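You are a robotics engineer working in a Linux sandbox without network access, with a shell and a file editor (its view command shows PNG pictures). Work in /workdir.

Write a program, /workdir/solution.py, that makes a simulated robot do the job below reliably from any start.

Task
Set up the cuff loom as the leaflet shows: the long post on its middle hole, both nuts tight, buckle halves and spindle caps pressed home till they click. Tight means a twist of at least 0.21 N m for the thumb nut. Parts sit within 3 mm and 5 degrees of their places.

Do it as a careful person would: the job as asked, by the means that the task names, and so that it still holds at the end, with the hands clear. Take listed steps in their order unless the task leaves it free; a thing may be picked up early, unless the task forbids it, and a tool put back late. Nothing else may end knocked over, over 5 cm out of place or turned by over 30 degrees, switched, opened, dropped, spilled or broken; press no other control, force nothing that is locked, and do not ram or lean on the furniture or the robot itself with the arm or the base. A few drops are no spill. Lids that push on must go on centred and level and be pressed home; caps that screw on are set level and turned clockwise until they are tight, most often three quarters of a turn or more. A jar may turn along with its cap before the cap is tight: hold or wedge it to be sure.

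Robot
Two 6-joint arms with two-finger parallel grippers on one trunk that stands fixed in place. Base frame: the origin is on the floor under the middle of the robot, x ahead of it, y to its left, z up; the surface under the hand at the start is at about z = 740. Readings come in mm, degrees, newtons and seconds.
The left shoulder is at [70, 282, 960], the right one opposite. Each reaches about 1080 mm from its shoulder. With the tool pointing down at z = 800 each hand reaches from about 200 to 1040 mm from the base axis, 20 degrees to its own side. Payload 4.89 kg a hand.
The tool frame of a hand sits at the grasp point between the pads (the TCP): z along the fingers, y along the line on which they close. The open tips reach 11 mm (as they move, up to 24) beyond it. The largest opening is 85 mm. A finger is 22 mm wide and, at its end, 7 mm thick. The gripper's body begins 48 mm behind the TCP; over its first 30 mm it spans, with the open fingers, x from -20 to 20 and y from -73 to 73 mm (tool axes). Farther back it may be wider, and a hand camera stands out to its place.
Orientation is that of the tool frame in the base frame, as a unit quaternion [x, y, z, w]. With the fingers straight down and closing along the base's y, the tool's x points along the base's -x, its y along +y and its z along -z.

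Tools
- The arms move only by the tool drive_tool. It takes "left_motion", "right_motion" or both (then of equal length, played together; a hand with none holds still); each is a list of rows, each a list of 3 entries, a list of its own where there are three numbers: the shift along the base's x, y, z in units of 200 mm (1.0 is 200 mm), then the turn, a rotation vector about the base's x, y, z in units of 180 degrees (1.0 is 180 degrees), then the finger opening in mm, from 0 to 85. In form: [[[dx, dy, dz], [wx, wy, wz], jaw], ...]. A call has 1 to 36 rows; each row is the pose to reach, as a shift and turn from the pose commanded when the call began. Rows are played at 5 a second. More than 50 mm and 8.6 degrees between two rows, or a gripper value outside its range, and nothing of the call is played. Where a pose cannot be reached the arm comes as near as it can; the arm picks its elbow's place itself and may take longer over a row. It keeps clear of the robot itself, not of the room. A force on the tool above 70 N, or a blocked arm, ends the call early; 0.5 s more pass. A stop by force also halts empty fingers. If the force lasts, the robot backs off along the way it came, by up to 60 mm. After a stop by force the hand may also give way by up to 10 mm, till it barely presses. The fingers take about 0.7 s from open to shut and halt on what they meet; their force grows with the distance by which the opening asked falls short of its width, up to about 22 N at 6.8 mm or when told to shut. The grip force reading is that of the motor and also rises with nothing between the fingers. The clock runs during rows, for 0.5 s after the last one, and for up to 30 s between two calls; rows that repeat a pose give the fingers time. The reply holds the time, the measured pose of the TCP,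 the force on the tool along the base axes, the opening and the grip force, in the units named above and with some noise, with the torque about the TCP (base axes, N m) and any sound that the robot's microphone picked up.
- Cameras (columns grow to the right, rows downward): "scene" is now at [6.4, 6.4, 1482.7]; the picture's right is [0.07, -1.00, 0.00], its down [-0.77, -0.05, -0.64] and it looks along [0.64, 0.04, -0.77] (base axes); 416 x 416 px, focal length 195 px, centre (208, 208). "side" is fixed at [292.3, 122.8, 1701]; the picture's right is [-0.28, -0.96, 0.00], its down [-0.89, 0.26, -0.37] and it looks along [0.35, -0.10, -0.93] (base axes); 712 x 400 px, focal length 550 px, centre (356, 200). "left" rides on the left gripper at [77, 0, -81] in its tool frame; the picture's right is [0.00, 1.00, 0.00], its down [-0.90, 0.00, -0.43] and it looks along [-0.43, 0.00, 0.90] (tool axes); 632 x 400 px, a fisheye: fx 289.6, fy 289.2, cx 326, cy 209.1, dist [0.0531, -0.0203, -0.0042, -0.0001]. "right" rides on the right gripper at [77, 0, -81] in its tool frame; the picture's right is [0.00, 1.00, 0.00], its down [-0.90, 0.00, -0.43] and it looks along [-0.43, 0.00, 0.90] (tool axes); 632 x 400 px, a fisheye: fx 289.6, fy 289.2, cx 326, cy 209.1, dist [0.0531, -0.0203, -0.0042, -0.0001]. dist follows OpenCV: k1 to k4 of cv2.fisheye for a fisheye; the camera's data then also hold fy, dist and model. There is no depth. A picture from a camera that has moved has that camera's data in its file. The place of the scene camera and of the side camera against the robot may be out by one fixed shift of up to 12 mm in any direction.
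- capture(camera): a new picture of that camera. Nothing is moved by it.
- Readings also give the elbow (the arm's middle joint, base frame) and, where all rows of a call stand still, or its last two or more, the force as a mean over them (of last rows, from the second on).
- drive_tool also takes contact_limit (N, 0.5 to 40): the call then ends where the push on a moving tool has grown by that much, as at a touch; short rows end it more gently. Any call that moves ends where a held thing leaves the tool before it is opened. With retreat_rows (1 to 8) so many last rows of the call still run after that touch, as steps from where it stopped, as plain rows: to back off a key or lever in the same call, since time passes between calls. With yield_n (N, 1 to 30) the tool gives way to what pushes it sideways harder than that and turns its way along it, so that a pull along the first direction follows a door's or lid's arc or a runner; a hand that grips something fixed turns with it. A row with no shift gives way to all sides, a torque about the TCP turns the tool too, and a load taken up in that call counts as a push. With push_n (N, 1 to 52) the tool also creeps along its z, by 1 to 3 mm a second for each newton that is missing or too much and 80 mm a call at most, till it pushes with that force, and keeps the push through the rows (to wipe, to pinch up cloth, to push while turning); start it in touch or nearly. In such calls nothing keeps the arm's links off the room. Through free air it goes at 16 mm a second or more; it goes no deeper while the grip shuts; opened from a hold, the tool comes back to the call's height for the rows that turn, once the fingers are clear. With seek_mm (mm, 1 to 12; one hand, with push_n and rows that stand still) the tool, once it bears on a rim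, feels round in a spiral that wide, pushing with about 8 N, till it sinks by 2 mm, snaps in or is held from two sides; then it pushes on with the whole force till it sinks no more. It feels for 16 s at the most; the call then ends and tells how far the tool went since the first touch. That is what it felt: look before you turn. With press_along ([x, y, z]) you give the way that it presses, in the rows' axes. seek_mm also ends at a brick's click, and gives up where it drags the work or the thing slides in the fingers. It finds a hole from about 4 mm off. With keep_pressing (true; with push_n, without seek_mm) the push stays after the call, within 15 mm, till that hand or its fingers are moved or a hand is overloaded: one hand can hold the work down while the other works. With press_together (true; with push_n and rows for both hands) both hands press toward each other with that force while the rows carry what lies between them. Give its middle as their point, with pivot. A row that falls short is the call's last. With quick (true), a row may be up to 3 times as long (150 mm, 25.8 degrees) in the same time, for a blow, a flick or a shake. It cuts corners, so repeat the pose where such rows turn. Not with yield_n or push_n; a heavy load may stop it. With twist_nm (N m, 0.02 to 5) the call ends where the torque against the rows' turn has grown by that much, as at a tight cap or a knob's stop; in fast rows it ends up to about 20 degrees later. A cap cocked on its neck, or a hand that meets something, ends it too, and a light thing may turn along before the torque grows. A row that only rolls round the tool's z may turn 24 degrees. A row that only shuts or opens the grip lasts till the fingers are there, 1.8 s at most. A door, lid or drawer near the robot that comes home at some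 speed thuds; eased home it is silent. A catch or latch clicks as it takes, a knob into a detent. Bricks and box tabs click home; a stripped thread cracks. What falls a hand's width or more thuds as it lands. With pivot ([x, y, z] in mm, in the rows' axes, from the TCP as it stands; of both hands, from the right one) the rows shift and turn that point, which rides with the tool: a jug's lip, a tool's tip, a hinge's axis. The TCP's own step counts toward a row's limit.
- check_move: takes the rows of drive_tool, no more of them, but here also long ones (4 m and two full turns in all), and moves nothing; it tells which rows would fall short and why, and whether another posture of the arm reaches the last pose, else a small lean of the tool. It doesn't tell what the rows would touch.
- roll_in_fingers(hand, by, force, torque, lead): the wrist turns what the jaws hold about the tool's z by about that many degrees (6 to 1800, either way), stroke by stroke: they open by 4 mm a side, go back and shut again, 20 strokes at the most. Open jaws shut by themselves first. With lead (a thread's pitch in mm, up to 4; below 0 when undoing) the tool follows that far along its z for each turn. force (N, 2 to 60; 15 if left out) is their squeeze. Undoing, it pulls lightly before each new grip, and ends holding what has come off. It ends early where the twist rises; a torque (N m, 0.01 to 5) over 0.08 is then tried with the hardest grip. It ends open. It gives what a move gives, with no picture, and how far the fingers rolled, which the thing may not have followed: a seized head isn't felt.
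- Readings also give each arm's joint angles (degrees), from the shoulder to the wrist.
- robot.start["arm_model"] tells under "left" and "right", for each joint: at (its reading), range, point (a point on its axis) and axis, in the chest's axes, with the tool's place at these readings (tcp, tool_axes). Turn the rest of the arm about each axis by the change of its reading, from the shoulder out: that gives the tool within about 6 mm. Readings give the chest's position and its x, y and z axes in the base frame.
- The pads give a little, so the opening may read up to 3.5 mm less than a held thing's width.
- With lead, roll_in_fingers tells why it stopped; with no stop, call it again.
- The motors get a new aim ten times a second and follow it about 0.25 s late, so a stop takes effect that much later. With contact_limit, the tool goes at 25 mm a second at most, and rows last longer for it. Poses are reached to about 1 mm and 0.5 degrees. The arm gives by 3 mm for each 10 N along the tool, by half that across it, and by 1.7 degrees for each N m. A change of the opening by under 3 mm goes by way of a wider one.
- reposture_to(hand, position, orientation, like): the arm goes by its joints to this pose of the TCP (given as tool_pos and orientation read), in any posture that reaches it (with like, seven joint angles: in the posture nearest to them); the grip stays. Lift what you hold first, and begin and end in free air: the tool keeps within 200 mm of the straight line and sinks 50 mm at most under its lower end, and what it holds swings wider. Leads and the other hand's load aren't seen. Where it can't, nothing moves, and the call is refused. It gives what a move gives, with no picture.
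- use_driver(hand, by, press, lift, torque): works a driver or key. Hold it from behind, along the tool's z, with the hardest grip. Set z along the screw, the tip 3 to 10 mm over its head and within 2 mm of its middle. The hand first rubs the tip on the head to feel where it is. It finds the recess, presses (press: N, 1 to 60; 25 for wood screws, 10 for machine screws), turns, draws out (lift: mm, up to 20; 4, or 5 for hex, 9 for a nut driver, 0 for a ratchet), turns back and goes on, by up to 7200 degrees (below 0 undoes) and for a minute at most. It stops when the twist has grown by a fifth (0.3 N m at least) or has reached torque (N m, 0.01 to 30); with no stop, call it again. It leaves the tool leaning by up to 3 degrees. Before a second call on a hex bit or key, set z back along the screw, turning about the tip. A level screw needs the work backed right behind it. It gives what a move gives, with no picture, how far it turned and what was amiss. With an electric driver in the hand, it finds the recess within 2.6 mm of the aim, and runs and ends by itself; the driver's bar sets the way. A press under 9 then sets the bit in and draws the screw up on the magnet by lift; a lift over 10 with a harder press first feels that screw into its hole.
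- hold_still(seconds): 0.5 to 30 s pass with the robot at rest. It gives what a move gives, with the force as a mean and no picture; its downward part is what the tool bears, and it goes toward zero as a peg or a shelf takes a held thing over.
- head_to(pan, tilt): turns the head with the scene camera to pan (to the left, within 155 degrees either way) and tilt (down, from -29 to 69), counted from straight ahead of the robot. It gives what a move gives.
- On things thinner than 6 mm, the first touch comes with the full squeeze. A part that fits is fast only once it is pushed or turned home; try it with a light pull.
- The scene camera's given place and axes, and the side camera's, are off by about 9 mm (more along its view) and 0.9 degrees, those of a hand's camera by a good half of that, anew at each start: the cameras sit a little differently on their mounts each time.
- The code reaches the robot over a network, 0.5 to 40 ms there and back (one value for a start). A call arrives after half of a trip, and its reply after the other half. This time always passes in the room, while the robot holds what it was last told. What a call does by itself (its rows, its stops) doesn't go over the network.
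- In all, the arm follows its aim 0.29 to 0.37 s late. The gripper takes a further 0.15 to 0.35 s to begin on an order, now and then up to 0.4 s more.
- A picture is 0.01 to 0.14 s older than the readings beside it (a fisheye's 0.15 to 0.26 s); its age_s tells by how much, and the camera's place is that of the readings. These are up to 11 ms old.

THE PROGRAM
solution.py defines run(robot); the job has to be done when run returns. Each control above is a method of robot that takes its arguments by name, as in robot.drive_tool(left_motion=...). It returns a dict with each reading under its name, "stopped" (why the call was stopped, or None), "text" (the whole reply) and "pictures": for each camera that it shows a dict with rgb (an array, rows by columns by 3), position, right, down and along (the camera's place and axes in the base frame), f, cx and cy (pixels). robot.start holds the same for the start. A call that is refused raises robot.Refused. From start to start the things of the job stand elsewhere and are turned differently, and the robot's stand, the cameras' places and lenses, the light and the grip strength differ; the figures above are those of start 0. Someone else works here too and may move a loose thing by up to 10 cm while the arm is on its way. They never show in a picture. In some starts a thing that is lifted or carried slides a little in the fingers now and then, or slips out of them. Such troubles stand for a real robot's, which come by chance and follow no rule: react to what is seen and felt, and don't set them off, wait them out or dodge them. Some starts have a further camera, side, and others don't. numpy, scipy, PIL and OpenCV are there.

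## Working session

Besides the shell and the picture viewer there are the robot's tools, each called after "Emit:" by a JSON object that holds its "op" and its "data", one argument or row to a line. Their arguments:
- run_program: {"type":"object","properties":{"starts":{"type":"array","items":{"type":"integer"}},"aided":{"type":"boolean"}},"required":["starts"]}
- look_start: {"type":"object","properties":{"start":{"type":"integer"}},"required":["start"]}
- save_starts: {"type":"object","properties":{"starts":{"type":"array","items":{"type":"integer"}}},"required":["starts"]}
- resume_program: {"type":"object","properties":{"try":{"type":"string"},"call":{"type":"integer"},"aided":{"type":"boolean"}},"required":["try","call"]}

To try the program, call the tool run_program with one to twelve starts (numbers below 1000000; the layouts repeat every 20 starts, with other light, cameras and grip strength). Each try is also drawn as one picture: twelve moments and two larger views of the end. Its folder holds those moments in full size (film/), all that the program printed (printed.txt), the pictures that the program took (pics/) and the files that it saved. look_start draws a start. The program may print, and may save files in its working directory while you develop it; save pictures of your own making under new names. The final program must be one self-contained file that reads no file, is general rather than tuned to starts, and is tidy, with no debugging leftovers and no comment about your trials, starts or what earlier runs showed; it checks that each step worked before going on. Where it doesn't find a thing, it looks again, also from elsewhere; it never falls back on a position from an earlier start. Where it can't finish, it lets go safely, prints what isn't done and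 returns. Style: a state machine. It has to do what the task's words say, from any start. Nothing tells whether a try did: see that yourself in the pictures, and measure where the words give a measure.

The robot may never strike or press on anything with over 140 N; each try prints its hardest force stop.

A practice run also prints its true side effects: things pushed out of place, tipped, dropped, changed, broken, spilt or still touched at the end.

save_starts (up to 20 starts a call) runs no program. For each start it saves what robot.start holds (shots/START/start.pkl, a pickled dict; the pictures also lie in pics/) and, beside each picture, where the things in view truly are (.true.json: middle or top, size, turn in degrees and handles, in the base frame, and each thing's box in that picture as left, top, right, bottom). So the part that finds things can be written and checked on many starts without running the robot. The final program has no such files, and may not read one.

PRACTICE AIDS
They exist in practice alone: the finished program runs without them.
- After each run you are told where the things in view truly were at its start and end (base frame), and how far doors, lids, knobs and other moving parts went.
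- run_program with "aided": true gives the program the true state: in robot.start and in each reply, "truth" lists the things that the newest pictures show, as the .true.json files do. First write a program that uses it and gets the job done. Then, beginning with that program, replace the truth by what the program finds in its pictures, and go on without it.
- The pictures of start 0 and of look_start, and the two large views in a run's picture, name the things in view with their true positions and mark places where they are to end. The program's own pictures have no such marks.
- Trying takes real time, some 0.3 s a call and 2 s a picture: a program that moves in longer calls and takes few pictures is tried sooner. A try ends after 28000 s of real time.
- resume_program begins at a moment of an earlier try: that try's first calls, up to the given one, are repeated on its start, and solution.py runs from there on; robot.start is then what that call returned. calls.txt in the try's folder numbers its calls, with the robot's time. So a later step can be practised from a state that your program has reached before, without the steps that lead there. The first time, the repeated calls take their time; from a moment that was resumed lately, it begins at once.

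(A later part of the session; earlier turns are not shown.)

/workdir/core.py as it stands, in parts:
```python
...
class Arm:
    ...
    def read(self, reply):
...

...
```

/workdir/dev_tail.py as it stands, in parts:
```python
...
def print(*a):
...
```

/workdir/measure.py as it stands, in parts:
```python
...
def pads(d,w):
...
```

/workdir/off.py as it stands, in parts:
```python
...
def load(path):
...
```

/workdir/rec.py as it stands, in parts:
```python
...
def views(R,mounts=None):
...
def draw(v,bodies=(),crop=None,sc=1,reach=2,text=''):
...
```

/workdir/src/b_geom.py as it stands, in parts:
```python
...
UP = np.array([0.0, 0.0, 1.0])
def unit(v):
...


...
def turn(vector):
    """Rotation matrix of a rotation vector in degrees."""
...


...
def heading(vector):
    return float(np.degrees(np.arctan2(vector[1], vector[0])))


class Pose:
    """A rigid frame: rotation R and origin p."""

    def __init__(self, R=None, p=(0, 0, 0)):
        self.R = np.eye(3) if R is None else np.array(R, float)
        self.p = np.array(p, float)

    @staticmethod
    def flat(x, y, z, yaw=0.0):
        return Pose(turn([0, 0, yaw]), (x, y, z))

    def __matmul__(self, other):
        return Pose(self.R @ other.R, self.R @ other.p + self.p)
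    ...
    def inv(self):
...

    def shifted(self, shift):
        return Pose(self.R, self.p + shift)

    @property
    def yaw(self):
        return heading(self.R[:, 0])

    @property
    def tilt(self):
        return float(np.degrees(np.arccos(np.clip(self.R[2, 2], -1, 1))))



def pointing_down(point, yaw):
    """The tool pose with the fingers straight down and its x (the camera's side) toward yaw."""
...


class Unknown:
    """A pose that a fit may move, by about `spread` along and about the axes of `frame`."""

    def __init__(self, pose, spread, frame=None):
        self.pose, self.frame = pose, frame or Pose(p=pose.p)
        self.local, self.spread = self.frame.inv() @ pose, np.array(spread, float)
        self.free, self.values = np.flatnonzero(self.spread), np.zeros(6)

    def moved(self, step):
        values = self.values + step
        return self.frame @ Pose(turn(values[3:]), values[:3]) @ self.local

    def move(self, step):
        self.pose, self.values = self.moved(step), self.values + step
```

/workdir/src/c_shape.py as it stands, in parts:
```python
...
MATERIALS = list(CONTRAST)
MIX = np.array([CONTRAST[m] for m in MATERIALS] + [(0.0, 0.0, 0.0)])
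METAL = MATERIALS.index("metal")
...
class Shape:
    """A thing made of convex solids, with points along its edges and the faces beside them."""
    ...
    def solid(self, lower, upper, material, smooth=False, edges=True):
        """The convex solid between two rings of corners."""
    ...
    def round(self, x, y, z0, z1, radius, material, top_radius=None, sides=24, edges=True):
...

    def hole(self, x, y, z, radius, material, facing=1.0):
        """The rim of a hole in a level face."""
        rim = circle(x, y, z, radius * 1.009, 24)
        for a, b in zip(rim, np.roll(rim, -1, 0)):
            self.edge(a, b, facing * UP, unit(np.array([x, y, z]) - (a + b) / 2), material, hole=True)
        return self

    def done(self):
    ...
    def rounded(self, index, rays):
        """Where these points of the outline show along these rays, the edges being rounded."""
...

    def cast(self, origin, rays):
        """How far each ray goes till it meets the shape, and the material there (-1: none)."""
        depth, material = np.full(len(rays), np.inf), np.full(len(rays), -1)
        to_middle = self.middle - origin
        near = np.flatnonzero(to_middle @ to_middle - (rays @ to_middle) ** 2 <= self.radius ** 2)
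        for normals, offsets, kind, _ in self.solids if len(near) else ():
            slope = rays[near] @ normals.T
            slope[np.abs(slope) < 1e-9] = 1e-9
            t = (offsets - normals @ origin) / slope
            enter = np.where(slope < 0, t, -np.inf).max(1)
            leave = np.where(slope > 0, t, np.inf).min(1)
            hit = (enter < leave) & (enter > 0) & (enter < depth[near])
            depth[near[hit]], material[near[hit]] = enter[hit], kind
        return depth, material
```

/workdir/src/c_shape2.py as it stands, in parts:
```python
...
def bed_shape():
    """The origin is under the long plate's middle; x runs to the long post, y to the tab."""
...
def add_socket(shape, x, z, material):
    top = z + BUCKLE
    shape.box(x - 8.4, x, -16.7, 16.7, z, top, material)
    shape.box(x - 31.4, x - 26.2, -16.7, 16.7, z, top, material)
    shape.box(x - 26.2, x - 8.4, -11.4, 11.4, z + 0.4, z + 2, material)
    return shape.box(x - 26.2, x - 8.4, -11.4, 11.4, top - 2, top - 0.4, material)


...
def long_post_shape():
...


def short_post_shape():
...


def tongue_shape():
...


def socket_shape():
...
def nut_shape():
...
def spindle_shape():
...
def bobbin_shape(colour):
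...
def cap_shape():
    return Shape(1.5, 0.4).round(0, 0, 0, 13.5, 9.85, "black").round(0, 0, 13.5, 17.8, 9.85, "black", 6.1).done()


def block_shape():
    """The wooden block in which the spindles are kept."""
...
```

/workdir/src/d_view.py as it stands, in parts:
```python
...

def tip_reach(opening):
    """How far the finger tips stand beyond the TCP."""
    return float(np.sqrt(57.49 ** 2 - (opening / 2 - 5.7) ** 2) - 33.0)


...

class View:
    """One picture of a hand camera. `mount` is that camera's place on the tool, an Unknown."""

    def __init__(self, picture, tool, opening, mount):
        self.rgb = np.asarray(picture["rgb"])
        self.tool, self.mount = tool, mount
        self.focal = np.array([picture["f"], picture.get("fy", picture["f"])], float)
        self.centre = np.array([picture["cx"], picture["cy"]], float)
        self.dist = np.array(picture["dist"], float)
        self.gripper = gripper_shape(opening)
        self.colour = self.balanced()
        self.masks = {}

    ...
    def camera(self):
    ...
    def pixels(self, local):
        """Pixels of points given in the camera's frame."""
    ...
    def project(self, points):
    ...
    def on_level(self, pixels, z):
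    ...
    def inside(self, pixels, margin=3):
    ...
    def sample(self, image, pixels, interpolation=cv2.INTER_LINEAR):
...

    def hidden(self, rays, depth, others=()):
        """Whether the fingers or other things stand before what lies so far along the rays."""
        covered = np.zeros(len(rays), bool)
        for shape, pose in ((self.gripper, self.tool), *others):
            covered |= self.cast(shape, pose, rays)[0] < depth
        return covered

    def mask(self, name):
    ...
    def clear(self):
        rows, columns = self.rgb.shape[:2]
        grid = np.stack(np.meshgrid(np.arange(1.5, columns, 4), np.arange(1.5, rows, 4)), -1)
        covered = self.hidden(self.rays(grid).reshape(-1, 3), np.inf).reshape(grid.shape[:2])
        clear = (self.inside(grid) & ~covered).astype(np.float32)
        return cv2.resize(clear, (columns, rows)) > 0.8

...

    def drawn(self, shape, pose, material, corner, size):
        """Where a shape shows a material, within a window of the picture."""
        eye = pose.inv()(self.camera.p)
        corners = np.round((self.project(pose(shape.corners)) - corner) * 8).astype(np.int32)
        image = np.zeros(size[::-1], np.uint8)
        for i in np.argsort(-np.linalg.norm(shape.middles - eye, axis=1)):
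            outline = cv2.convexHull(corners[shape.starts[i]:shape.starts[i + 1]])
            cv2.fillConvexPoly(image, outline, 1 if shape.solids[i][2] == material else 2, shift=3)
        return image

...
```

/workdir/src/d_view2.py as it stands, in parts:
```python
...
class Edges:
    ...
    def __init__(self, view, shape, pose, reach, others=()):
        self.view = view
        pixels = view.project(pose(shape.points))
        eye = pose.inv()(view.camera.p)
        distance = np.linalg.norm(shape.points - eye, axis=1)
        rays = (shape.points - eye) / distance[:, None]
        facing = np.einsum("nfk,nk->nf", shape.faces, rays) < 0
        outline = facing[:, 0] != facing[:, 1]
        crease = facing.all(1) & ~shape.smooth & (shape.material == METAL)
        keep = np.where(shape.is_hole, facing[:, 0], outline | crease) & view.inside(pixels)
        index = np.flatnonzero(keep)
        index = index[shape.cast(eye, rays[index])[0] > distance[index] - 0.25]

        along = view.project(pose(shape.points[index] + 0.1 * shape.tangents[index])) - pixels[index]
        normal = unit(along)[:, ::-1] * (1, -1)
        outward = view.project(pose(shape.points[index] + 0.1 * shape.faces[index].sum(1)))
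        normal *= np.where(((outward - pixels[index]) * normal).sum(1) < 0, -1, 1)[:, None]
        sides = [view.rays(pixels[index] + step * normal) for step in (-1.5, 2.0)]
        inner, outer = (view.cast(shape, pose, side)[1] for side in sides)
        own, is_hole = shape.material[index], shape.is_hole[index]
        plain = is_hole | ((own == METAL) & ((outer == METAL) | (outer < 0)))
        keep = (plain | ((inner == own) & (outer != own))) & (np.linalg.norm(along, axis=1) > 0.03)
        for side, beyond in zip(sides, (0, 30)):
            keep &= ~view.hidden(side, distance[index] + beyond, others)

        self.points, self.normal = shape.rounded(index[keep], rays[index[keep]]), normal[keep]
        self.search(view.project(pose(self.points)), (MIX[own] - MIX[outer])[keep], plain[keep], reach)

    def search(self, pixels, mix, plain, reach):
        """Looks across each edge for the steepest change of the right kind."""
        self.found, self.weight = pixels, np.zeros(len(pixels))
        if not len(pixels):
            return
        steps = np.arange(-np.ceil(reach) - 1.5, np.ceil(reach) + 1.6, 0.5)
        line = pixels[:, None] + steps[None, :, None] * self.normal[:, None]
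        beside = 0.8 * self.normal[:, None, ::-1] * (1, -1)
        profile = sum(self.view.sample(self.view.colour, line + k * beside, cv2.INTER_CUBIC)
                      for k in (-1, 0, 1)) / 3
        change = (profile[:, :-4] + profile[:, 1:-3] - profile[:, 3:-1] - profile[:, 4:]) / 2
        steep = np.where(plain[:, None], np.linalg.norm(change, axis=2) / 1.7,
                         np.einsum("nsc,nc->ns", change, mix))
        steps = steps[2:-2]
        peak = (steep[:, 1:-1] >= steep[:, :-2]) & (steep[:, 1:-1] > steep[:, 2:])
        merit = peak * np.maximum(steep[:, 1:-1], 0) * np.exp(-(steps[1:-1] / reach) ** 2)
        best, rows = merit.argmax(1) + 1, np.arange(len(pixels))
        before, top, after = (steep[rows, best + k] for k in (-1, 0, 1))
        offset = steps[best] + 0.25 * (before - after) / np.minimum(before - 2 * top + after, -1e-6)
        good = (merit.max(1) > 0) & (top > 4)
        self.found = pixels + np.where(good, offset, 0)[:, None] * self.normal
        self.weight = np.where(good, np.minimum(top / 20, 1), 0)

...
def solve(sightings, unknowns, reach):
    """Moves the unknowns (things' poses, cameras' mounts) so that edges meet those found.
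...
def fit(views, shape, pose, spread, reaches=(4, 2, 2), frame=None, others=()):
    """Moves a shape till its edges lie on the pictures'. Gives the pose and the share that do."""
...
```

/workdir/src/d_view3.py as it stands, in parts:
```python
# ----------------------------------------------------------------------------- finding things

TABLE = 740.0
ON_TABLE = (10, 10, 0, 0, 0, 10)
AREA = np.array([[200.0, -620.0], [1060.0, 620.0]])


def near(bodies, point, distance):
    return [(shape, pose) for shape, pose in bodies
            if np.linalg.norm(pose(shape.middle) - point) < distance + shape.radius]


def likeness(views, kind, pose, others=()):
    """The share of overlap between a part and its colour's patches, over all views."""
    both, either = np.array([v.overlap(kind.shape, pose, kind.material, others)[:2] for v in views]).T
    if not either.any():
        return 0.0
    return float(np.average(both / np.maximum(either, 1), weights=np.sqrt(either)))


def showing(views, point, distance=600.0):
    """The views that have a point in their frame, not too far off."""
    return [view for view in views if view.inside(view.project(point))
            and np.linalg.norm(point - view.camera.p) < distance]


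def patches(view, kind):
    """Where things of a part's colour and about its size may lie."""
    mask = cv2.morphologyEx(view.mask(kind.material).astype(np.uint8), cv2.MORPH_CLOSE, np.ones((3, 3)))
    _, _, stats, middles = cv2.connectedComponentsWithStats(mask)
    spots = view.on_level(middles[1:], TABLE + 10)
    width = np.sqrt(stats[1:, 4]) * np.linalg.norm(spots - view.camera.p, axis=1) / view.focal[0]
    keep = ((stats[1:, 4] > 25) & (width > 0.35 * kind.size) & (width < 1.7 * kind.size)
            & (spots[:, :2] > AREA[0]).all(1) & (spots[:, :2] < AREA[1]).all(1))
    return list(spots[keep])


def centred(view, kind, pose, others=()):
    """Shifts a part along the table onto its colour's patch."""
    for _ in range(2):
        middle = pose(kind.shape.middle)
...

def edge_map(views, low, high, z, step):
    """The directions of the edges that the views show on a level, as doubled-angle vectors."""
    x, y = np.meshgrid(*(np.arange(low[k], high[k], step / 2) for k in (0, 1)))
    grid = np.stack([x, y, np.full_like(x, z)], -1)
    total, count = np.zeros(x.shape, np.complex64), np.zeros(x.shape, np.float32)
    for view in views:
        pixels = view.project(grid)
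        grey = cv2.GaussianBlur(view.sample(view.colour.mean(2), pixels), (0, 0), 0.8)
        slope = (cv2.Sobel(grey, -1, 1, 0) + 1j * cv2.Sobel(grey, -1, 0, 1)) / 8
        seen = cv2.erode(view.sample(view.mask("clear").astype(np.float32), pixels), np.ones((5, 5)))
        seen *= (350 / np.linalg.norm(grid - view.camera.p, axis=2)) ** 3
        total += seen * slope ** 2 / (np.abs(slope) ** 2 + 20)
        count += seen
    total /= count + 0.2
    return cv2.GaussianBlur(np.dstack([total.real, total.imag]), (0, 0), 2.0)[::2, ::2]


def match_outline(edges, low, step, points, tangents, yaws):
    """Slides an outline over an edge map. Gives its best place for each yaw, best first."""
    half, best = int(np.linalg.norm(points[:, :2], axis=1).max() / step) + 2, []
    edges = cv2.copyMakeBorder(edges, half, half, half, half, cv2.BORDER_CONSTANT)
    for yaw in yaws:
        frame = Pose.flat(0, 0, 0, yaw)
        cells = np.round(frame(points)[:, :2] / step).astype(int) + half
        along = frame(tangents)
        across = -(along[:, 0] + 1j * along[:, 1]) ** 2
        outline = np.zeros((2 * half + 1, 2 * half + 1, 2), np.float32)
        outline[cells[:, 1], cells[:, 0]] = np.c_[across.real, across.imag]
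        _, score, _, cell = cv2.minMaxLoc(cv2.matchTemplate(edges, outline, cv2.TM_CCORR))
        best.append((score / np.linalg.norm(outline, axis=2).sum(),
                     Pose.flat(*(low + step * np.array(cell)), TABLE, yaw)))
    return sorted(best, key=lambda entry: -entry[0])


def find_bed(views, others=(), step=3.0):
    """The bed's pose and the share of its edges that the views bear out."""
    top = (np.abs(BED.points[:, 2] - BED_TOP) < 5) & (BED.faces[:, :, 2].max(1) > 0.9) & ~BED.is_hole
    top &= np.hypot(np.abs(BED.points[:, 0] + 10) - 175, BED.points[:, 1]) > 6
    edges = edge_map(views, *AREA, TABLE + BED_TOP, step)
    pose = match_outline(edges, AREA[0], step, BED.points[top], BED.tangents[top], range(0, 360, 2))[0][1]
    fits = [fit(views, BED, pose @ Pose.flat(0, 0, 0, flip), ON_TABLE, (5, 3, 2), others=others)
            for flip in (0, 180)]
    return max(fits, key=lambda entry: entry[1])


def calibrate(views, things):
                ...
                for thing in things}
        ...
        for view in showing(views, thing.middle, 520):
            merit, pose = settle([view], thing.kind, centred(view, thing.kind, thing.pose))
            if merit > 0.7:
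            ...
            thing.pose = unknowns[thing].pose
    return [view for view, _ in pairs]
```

```bash
cd /workdir; rm -rf src_old; cp -r src src_old
cat > src/a_head.py <<'EOF'
"""Sets up the cuff loom: posts, thumb nuts, buckle halves, spindles, bobbins and caps.

Things are found by colour in the hand cameras' pictures and measured by fitting the edges of
their shapes. A state machine takes the leaflet's steps in order, checks each and repeats what
didn't work. Lengths are in mm, angles in degrees, forces in N.
"""
from functools import lru_cache
from itertools import product

import cv2
import numpy as np
from scipy.spatial.transform import Rotation
EOF
python3 - <<'EOF'
import re
p='/workdir/src/b_geom.py';s=open(p).read()
s=s.replace('''    return float(np.degrees(np.arctan2(vector[1], vector[0])))
''','''    return float(np.degrees(np.arctan2(vector[1], vector[0])))


def distance(a, b):
    return float(np.linalg.norm(np.subtract(a, b)))


def cheapest(options):
    """The option with the lowest first entry."""
    return min(options, key=lambda option: option[0])


def best_first(options):
    return sorted(options, key=lambda option: -option[0])
''')
s=s.replace('''        return Pose(self.R, self.p + shift)
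''','''        return Pose(self.R, self.p + shift)

    def at_height(self, z):
        return Pose(self.R, (*self.p[:2], z))

    def turned(self, vector, point):
        """This frame turned about a point."""
        return Pose(turn(vector), point) @ self.shifted(-point)
''')
s=s.replace('''        return float(np.degrees(np.arccos(np.clip(self.R[2, 2], -1, 1))))



def''','''        return float(np.degrees(np.arccos(np.clip(self.R[2, 2], -1, 1))))


def''')
s=s.replace('''class Unknown:''','''def facing(tool):
    """The yaw that a tool would have without its lean."""
    return heading(tool.R[:, 1]) + 90


class Unknown:''')
open(p,'w').write(s)

p='/workdir/src/c_shape.py';s=open(p).read()
s=s.replace('''    def cast(self, origin, rays):''','''    def in_the_way(self, eye, point, material):
        """The solids that may hide a point of some material, or be taken for it."""
        return [i for i, (normals, offsets, own, _) in enumerate(self.solids)
                if own == material or not ((normals @ eye > offsets) & (normals @ point > offsets)).any()]

    def cast(self, origin, rays):''')
s=s.replace("def hole(self, x, y, z, radius, material, facing=1.0)","def hole(self, x, y, z, radius, material, side=1.0)").replace("facing * UP","side * UP")
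open(p,'w').write(s)

p='/workdir/src/c_shape2.py';s=open(p).read()
s=s.replace("shape.box(x - 8.4, x, -16.7, 16.7, z, top, material)","shape.box(x - 8.4, x, -16.85, 16.85, z, top, material)")
s=s.replace("shape.box(x - 31.4, x - 26.2, -16.7, 16.7, z, top, material)","shape.box(x - 31.7, x - 26.2, -16.85, 16.85, z, top, material)")
s=s.replace("-11.4, 11.4, z + 0.4","-11.65, 11.65, z + 0.4").replace("-11.4, 11.4, top - 2","-11.65, 11.65, top - 2")
s=s.replace('''    return Shape(1.5, 0.4).round(0, 0, 0, 13.5, 9.85, "black").round(0, 0, 13.5, 17.8, 9.85, "black", 6.1).done()''','''    shape = Shape(1.5, 0.4).round(0, 0, 0, 13.5, 9.85, "black")
    return shape.round(0, 0, 13.5, 17.8, 9.85, "black", 6.1).done()''')
open(p,'w').write(s)

p='/workdir/src/d_view.py';s=open(p).read()
a=s.index('def tip_reach');b=s.index('class View:')
s=s[:a]+s[b:]
s=s.replace('''    def hidden(self, rays, depth, others=()):
        """Whether the fingers or other things stand before what lies so far along the rays."""
        covered = np.zeros(len(rays), bool)
        for shape, pose in ((self.gripper, self.tool), *others):
            covered |= self.cast(shape, pose, rays)[0] < depth
        return covered
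''','''    def first_met(self, bodies, rays):
        """How far each ray goes till it meets one of the bodies, and the material there."""
        depth, material = np.full(len(rays), np.inf), np.full(len(rays), -1)
        for body in bodies:
            its_depth, its_material = self.cast(*body, rays)
            depth, material = np.minimum(depth, its_depth), np.where(its_depth < depth, its_material, material)
        return depth, material
''')
s=s.replace("self.gripper = gripper_shape(opening)","self.gripper = (gripper_shape(opening), tool)")
s=s.replace('''        covered = self.hidden(self.rays(grid).reshape(-1, 3), np.inf).reshape(grid.shape[:2])
        clear = (self.inside(grid) & ~covered).astype(np.float32)''','''        open_ = self.cast(*self.gripper, self.rays(grid).reshape(-1, 3))[1] < 0
        clear = (self.inside(grid) & open_.reshape(grid.shape[:2])).astype(np.float32)''')
a=s.index('    def drawn(')
s=s[:a]+'''    def draw(self, image, corner, shape, pose, solids, shades):
        """Paints solids of a shape, the farthest first, into a window of the picture."""
        corners = np.round((self.project(pose(shape.corners)) - corner) * 8).astype(np.int32)
        depth = np.linalg.norm(pose(shape.middles) - self.camera.p, axis=1)
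        for i in sorted(solids, key=lambda i: -depth[i]):
            outline = cv2.convexHull(corners[shape.starts[i]:shape.starts[i + 1]])
            cv2.fillConvexPoly(image, outline, shades[i], shift=3)

    def overlap(self, kind, pose, others=()):
        """How well a part at a pose covers its colour's patch.

        Gives the pixels in both, the pixels in either, and the pixel shift that would centre it.
        """
        shape, material, eye = kind.shape, MATERIALS.index(kind.material), self.camera.p
        middle, outline = pose(shape.middle), self.project(pose(shape.corners))
        margin = int(2 + 8 * self.focal[0] / distance(middle, eye))
        low = np.maximum(outline.min(0).astype(int) - margin, 0)
        high = np.minimum(outline.max(0).astype(int) + margin, self.rgb.shape[1::-1])
        if (high - low < 3).any():
            return 0, 0, np.zeros(2)
        image, window = np.zeros((high - low)[::-1], np.uint8), np.s_[low[1]:high[1], low[0]:high[0]]
        shades = [1 if solid[2] == material else 2 for solid in shape.solids]
        self.draw(image, low, shape, pose, range(len(shades)), shades)
        whole = (image == 1).sum()
        for other, place in others:
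            solids = other.in_the_way(*place.inv()([eye, middle]), material)
            if solids:
                self.draw(image, low, other, place, solids, [2] * len(other.solids))
        clear = self.mask("clear")[window] & (image != 2)
        model = (image == 1) & clear
        if model.sum() <= 0.3 * whole:
            return 0, 0, np.zeros(2)
        around = cv2.dilate(model.astype(np.uint8), np.ones((2 * margin + 1,) * 2)) > 0
        patch = self.mask(kind.material)[window] & clear & around
        shift = np.argwhere(patch).mean(0) - np.argwhere(model).mean(0) if patch.any() else np.zeros(2)
        return int((model & patch).sum()), int((model | patch).sum()), shift[::-1]
'''
open(p,'w').write(s)

p='/workdir/src/d_view2.py';s=open(p).read()
a=s.index('        distance = np.linalg.norm(shape.points - eye');b=s.index('    def search(')
s=s[:a]+'''        depth = np.linalg.norm(shape.points - eye, axis=1)
        rays = (shape.points - eye) / depth[:, None]
        shown = np.einsum("nfk,nk->nf", shape.faces, rays) < 0
        outline = shown[:, 0] != shown[:, 1]
        crease = shown.all(1) & ~shape.smooth & (shape.material == METAL)
        index = np.flatnonzero(np.where(shape.is_hole, shown[:, 0], outline | crease) & view.inside(pixels))
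        index = index[shape.cast(eye, rays[index])[0] > depth[index] - 0.25]

        along = view.project(pose(shape.points[index] + 0.1 * shape.tangents[index])) - pixels[index]
        normal = unit(along)[:, ::-1] * (1, -1)
        outward = view.project(pose(shape.points[index] + 0.1 * shape.faces[index].sum(1)))
        normal *= np.where(((outward - pixels[index]) * normal).sum(1) < 0, -1, 1)[:, None]
        keep, materials = np.linalg.norm(along, axis=1) > 0.03, []
        for step, beyond in ((-1.5, 0), (2.0, 30)):
            beside = view.rays(pixels[index] + step * normal)
            own_depth, own = view.cast(shape, pose, beside)
            other_depth, other = view.first_met(others, beside)
            materials.append(np.where(other_depth < own_depth, other, own))
            keep &= other_depth > depth[index] - 3
            keep &= view.cast(*view.gripper, beside)[0] > depth[index] + beyond
        (inner, outer), own = materials, shape.material[index]
        plain = shape.is_hole[index] | ((own == METAL) & ((outer == METAL) | (outer < 0)))
        keep &= plain | ((inner == own) & (outer != own))

        self.points, self.normal = shape.rounded(index[keep], rays[index[keep]]), normal[keep]
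        self.search(view.project(pose(self.points)), (MIX[own] - MIX[outer])[keep], plain[keep], reach)

'''+s[b:]
open(p,'w').write(s)
EOF
git mv 2>/dev/null; mv src/c_shape3.py src/c_shape4.py
cat > src/c_shape3.py <<'EOF'
# ----------------------------------------------------------------------------- the hand

def tip_reach(opening):
    """How far the finger tips stand beyond the TCP."""
    return float(np.sqrt(57.49 ** 2 - (opening / 2 - 5.7) ** 2) - 33.0)


def gripper_shape(opening):
    """Rough bodies of both fingers in the tool frame, to know what they hide."""
    shape, tip = Shape(), tip_reach(opening)
    for side in (1, -1):
        for half, inner, outer, back, front in ((11.8, -0.6, 8.5, -38, 0), (9, 7, 14.5, -45, -2),
                                                (20.5, -2, 16, -80, -35), (15, 12, 36, -80, -41),
                                                (15, 30, 50, -90, -55)):
            shape.box(-half, half, side * (opening / 2 + inner), side * (opening / 2 + outer),
                      tip + back, tip + front, "black", edges=False)
    return shape.box(-21, 21, -40, 40, -80, -38, "black", edges=False).done()


@lru_cache(maxsize=None)
def hand_points(width, opening, swept=True):
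    """Points all over the hand as it opens round a width, with the room it sweeps in closing."""
    tip, half, points = tip_reach(width), opening / 2, []
    for box in ((-11, 11, width / 2 if swept else half, half + 8, tip - 38, tip),
                (-11, 11, half, half + 14.5, tip - 38, tip - 12),
                (-20, 20, half, min(half + 36, 73), tip - 55, tip - 35),
                (-20, 20, 0, min(half + 50, 73), -80, tip - 55),
                (-45, 45, 0, 45, -200, -78), (40, 105, 0, 30, -110, -64)):
        low, high = np.array(box[::2]), np.array(box[1::2])
        spacing = 5 if high[2] > tip - 20 else 10
        steps = [np.linspace(a, b, int((b - a) / spacing) + 2) for a, b in zip(low, high)]
        grid = np.array(list(product(*steps)))
        points.append(grid[((grid == low) | (grid == high)).any(1)])
    return np.vstack([np.vstack(points) * (1, side, 1) for side in (1, -1)])
EOF
cat > src/c_shape4.py <<'EOF'
# ----------------------------------------------------------------------------- parts and holds

class Hold:
    """A way to grip a part: the tool's pose in the part's frame, and the width between the pads.

    With a `direct` hold the part can be mounted; with any other it has to be set down first.
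    """

    def __init__(self, grasp, width, spare=16.0, penalty=0.0, direct=True):
        self.grasp, self.width, self.opening = grasp, width, width + spare
        self.penalty, self.direct = penalty, direct


class Kind:
    """A sort of part.

    Upright, it is gripped across its y: `grip` is its width there and the x and z of the finger
    tips. Lying otherwise it is taken by one of the `pinches`: (point, yaw of the tool, width).
    """

    def __init__(self, name, shape, material, size, grip=(0, 0, 0), pinches=(), is_round=False,
                 reversible=False):
        self.name, self.shape, self.material, self.size = name, shape, material, size
        self.pinches, self.is_round, self.reversible = pinches, is_round, reversible
        self.turns = [Pose.flat(0, 0, 0, yaw) for yaw in range(0, 360, 10 if is_round else 360)]
        width, x, z = grip
        self.holds = [Hold(pointing_down((x, 0, z + tip_reach(width)), yaw), width, penalty=penalty)
                      for yaw, penalty in ((180, 0), (0, 3))[:1 if is_round else 2]]

    def odd_holds(self, pose):
        """Holds with a leaning tool for a part that lies so, as (turn of the part, hold).

        They are the better the more upright they let the part be set down.
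        """
        for spin, (point, yaw, width), lean in product(self.turns, self.pinches, range(-180, 180, 10)):
            for side in (0,) if self.is_round else (0, 180):
                frame = pointing_down(point, yaw + side) @ Pose(turn([0, lean, 0]))
                tool = pose @ spin @ frame
                if abs(tool.R[2, 1]) > 0.45 or tool.tilt < 120:
                    continue
                penalty = (max(0, lean - 50, -35 - lean) / 2 + abs(lean) / 15 + 10 * abs(tool.R[2, 1])
                           + ((180 - tool.tilt) / 25) ** 2)
                for across, beyond, spare in product((0, -4, 4, -7.5, 7.5), (9, 5.5, 3), (16, 8)):
                    grasp = frame @ Pose(p=(across, 0, beyond - tip_reach(width)))
                    slight = (across / 5) ** 2 + 12 / beyond + 16 / spare
                    yield spin, Hold(grasp, width, spare, penalty + slight, direct=self is SPINDLE)

    def plainest(self, pose):
        """Of the poses in which a part is the same, the most upright, with a round one's y level."""
        middle = self.shape.middle
        if self.reversible and pose.tilt > 90:
            pose = pose @ Pose().turned([180, 0, 0], middle)
        if self.is_round:
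            pose = Pose(turn(heading(pose.R[:, 2]) * UP) @ turn([0, pose.tilt, 0]), pose.p)
        return pose


class Thing:
    def __init__(self, kind, pose):
        self.kind, self.pose = kind, pose

    @property
    def middle(self):
        return self.pose(self.kind.shape.middle)

    @property
    def corners(self):
        return self.pose(self.kind.shape.corners)

    @property
    def body(self):
        return self.kind.shape, self.pose


BED = bed_shape()
POST_PINCHES = [((0, 0, 28), 0, 40), ((0, 0, 14), 0, 40), ((0, 9, 26), 90, 17), ((0, -9, 26), 90, 17)]
SHORT_POST = Kind("short post", short_post_shape(), "blue", 50, (40, 0, 19.3),
                  [*POST_PINCHES, ((-30, 0, 4), 0, 40)])
LONG_POST = Kind("long post", long_post_shape(), "blue", 62, (40, 0, 19.3),
                 [*POST_PINCHES, ((-40, 0, 4), 0, 40)])
TONGUE = Kind("buckle tongue", tongue_shape(), "red", 33, (34, -13, 2),
              [((-8, 0, 6.3), 0, 34), ((-0.5, 0, 6.3), 90, 49)], reversible=True)
SOCKET = Kind("buckle socket", socket_shape(), "red", 36, (34, -31, 2),
              [((-31, 0, 6.3), 0, 34), ((-5, 0, 6.3), 0, 34), ((-22.6, 0, 6.3), 90, 45.5)], reversible=True)
NUT = Kind("thumb nut", nut_shape(), "brass", 27, (29.5, 0, 7), [((0, 0, 10), 0, 29.5)], is_round=True)
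SPINDLE = Kind("spindle", spindle_shape(), "metal", 26, (8, 0, 53),
               [((0, 0, z), 0, 8) for z in (36, 48, 60)], is_round=True)
ORANGE, GREEN = (Kind(f"{colour} bobbin", bobbin_shape(colour), colour, 54, (52, 0, 30), [((0, 0, 22), 0, 48)],
                      is_round=True, reversible=True) for colour in ("orange", "green"))
CAP = Kind("spindle cap", cap_shape(), "black", 20, (20, 0, 4), [((0, 0, 8), 0, 20)], is_round=True)
BLOCK = Kind("spindle block", block_shape(), "wood", 62)
IN_BLOCK = [Pose(p=(x, 0, 4)) for x in (-26, 26)]
EOF
python3 - <<'EOF'
p='/workdir/src/d_view3.py';s=open(p).read()
a=s.index('def edge_map');tail=s[a:]
head='''# ----------------------------------------------------------------------------- finding things

TABLE = 740.0
AREA = np.array([[200.0, -620.0], [1060.0, 620.0]])
ON_TABLE, ANYHOW = (10, 10, 0, 0, 0, 10), (5, 5, 5, 6, 6, 6)
RESTS = ((0, 0, 0), (0, 35, 0), (0, -35, 0), (0, 80, 0), (0, -140, 0), (0, 180, 0), (90, 0, 0), (-90, 0, 0))


def near(bodies, point, reach):
    return [(shape, pose) for shape, pose in bodies
            if distance(pose(shape.middle), point) < reach + shape.radius]


def showing(views, point, reach=600.0):
    """The views that have a point in their frame, not too far off."""
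    return [view for view in views
            if view.inside(view.project(point)) and distance(point, view.camera.p) < reach]


def likeness(views, kind, pose, others=()):
    """The share of overlap between a part and its colour's patches, over all views."""
    both, either = np.array([view.overlap(kind, pose, others)[:2] for view in views]).T
    if not either.any():
        return 0.0
    return float(np.average(both / np.maximum(either, 1), weights=np.sqrt(either)))


def patches(views, kind, others):
    """Where unknown things of a part's colour and about its size may lie, as (spot, view)."""
    found = []
    for view in views:
        mask = cv2.morphologyEx(view.mask(kind.material).astype(np.uint8), cv2.MORPH_CLOSE, np.ones((3, 3)))
        _, _, stats, middles = cv2.connectedComponentsWithStats(mask)
        spots = view.on_level(middles, TABLE + 10)
        depth = np.linalg.norm(spots - view.camera.p, axis=1)
        width = np.sqrt(stats[:, 4]) * depth / view.focal[0]
        keep = ((stats[:, 4] > 25) & (width > 0.35 * kind.size) & (width < 1.9 * kind.size)
                & (spots[:, :2] > AREA[0]).all(1) & (spots[:, :2] < AREA[1]).all(1)
                & (view.first_met(others, view.rays(middles))[1] != MATERIALS.index(kind.material)))
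        found += [(-depth[i], spots[i], view) for i in np.flatnonzero(keep)]
    return [(spot, view) for _, spot, view in best_first(found)]


def centred(views, kind, pose, others=(), level=True):
    """Shifts a part onto its colour's patches, on its level or freely."""
    for _ in range(2):
        middle = pose(kind.shape.middle)
        stiffness, pull = np.diag([1e-3, 1e-3, 1e6 if level else 0.02]), np.zeros(3)
        for view in views:
            ray = view.rays(view.project(middle) + view.overlap(kind, pose, others)[2])
            across = np.eye(3) - np.outer(ray, ray)
            stiffness, pull = stiffness + across, pull + across @ (view.camera.p - middle)
        pose = pose.shifted(np.linalg.solve(stiffness, pull))
    return pose


def settle(views, kind, pose, others=(), spread=ON_TABLE, reaches=(4, 2, 2), frame=None):
    """Fits a part that lies about at a pose. Gives its merit (0 to 1) and its pose."""
    frame, others = frame or Pose(p=pose(kind.shape.middle)), near(others, pose.p, 150)
    pose, share = fit(views, kind.shape, pose, spread, reaches, frame, others)
    if kind.material == "metal":
        return share, pose
    return 0.7 * likeness(views, kind, pose, others) + 0.3 * share, pose


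def guesses(views, kind, point, rests, others, level):
    """The ways in which a part may lie with its middle near a point, as (likeness, pose)."""
    found = []
    for rest in rests:
        for yaw in range(0, 360, 360 if kind.is_round and rest[1] % 180 == rest[0] else 15):
            attitude = turn(yaw * UP) @ turn(rest)
            pose = centred(views, kind, Pose(attitude, point - attitude @ kind.shape.middle), others, level)
            found.append((likeness(views, kind, pose, others), pose))
    return best_first(found)


def standing(views, kinds, others=(), calibrated=True):
    """Where the views may show parts of one colour upright on the table, as (merit, thing).

    Once the cameras are calibrated, all views that have the place in frame must agree on its pose.
    """
    found = []
    for (spot, view), kind in product(patches(views, kinds[0], others), kinds):
        if any(merit > 0.75 and thing.kind is kind and distance(thing.middle, spot) < kind.size
               for merit, thing in found):
            continue
        around = near(others, spot, 150)
        point = view.on_level(view.project(spot), TABLE + kind.shape.middle[2])
        for alike, pose in guesses([view], kind, point, RESTS[:1], around, level=True)[:3]:
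            if alike < 0.45:
                break
            merit, pose = settle([view], kind, pose, around)
            seeing = showing(views, pose(kind.shape.middle)) or [view]
            if not calibrated:
                alike = [likeness([v], kind, centred([v], kind, pose)) or 0.5 for v in seeing]
                merit = (merit + np.mean(alike)) / 2
            elif merit > 0.45 and len(seeing) > 1:
                merit, pose = settle(seeing, kind, centred(seeing, kind, pose, around), around)
            found.append((merit, Thing(kind, pose)))
    return ranked(found)


def in_space(views, kind, spot, view):
    """The point on a view's ray to a spot at which most views show a part's colour, if they do."""
    points = np.array([view.on_level(view.project(spot), z) for z in TABLE + np.arange(5, 90, 3)])
    shares = []
    for other in views:
        blur = kind.size / 6 * other.focal[0] / distance(spot, other.camera.p)
        colour, clear = (other.sample(cv2.GaussianBlur(other.mask(name).astype(np.float32), (0, 0), blur),
                                      other.project(points[None]))[0] for name in (kind.material, "clear"))
        shares.append(colour + 0.4 * (1 - clear))
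    score = np.mean(shares, axis=0) - (points[:, 2] - TABLE) / 1000
    return points[score.argmax()] if score.max() > 0.35 else None


def climb(views, kind, alike, pose, others):
    """Turns a part step by step so that it covers its colour's patches better."""
    for angle in (16, 16, 8, 8, 4, 4):
        for axis in np.vstack([np.eye(3), -np.eye(3)]):
            trial = centred(views, kind, pose.turned(angle * axis, pose(kind.shape.middle)), others, level=False)
            alike, pose = best_first([(alike, pose), (likeness(views, kind, trial, others), trial)])[0]
    return pose


def tumbled(views, kind, others):
    """Where the views may show a part in any attitude and on top of anything, as (merit, thing)."""
    found, tried = [], []
    for spot, view in patches(views, kind, others):
        seeing = sorted(showing(views, spot), key=lambda v: distance(v.camera.p, spot))[:3]
        point = in_space(seeing, kind, spot, view) if len(seeing) > 1 else None
        if point is None or any(distance(point, other) < 0.6 * kind.size for other in tried):
            continue
        tried.append(point)
        around, starts = near(others, point, 100), []
        for alike, pose in guesses(seeing, kind, point, RESTS, around, level=False):
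            pose = kind.plainest(pose)
            if alike > 0.4 and len(starts) < 5 and all(distance(pose.R, other.R) > 0.8 for other in starts):
                starts.append(pose)
                merit, pose = settle(seeing, kind, climb(seeing, kind, alike, pose, around), around, ANYHOW)
                found.append((merit, Thing(kind, kind.plainest(pose))))
    return found


def ranked(found):
    """The best of each group of candidates that claim the same place, best first."""
    best = []
    for merit, thing in best_first(found):
        if all(distance(thing.middle, other.middle) > 0.4 * (thing.kind.size + other.kind.size)
               for _, other in best):
            best.append((merit, thing))
    return best


'''
tail=tail.replace("    return sorted(best, key=lambda entry: -entry[0])","    return best_first(best)")
tail=tail.replace('''    return max(fits, key=lambda entry: entry[1])''','''    return max(fits, key=lambda entry: entry[1])''')
tail=tail.replace("centred(view, thing.kind, thing.pose)","centred([view], thing.kind, thing.pose)")
tail=tail.replace("    return [view for view, _ in pairs]\n","")
open(p,'w').write(head+tail.rstrip()+'\n')
EOF
tail -25 src/d_view3.py
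```

```text
    pose = match_outline(edges, AREA[0], step, BED.points[top], BED.tangents[top], range(0, 360, 2))[0][1]
    fits = [fit(views, BED, pose @ Pose.flat(0, 0, 0, flip), ON_TABLE, (5, 3, 2), others=others)
            for flip in (0, 180)]
    return max(fits, key=lambda entry: entry[1])


def calibrate(views, things):
    """Finds how the cameras sit on the hands, from things that stood still for all the views."""
    unknowns = {thing: Unknown(thing.pose, (20, 20, 0, 0, 0, 0 if thing.kind.is_round else 20))
                for thing in things}
    pairs, sightings = [], []
    for thing in things:
        for view in showing(views, thing.middle, 520):
            merit, pose = settle([view], thing.kind, centred([view], thing.kind, thing.pose))
            if merit > 0.7:
                pairs.append((view, thing))
                sightings.append((Edges(view, thing.kind.shape, pose, 2), unknowns[thing]))
    everything = [*unknowns.values(), *{id(view.mount): view.mount for view in views}.values()]
    for reach in (12, 3, 2, 2) if pairs else ():
        if reach == 2:
            sightings = [(Edges(view, *thing.body, reach, [t.body for t in things if t is not thing]),
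                          unknowns[thing]) for view, thing in pairs]
        solve(sightings, everything, reach)
        for thing in things:
            thing.pose = unknowns[thing].pose
```

```bash
cd /workdir; cat dump.py | head -30; python3 - <<'EOF'
import json,glob,numpy as np
rows=[]
for s in range(20):
    T={}
    for f in glob.glob(f'shots/{s}/pics/*.true.json'):
        d=json.load(open(f)); d=d['things'] if isinstance(d,dict) else d
        for t in d: T[(t['name'],tuple(t.get('centre',t.get('middle',[0,0,0]))))]=t
    for (n,c),t in T.items():
        if any(k in n for k in('post','thumb','buckle','bobbin','spindle cap')) and 'ball' not in n:
            r=min(np.hypot(c[0]-60,c[1]-420),np.hypot(c[0]-60,c[1]+420)); rows.append((round(r),s,n,c))
rows.sort(reverse=True)
for r in rows[:14]: print(r)
EOF
```

```text
import json,glob,pickle
for s in range(20):
    T={}
    for f in sorted(glob.glob(f'shots/{s}/pics/*.true.json')):
        for t in json.load(open(f))['things']:
            T[(t['name'],tuple(t['centre']))]=t
    st=pickle.load(open(f'shots/{s}/start.pkl','rb'))
    print('==',s,st['left_tool_pos'],st['right_tool_pos'],st['head pan, tilt'],st['chest position'],[k for k in st if k in('side',)], list(st.get('pictures',{}).keys()))
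    for k in sorted(T):
        t=T[k]; print('   ',t['name'],t['centre'],t['size'],t['yaw'],t['tilt'],t['foot_top_z'])
(888, 2, 'spindle cap', (943.0, -327.0, 749.0))
(884, 7, 'spindle cap', (858.0, 39.0, 749.0))
(873, 2, 'thumb nut', (838.0, -23.0, 747.0))
(849, 2, 'thumb nut', (816.0, 33.0, 747.0))
(846, 5, 'thumb nut', (850.0, -116.0, 747.0))
(838, 18, 'bobbin spindle', (798.0, -24.0, 781.0))
(838, 12, 'bobbin spindle', (798.0, 24.0, 781.0))
(838, 9, 'bobbin spindle', (798.0, 24.0, 781.0))
(837, 17, 'bobbin spindle', (798.0, 26.0, 781.0))
(837, 17, 'bobbin spindle', (798.0, -26.0, 781.0))
(837, 7, 'bobbin spindle', (798.0, 26.0, 781.0))
(837, 7, 'bobbin spindle', (798.0, -26.0, 781.0))
(825, 7, 'spindle cap', (839.0, -149.0, 749.0))
(822, 12, 'spindle cap', (811.0, -86.0, 749.0))
```

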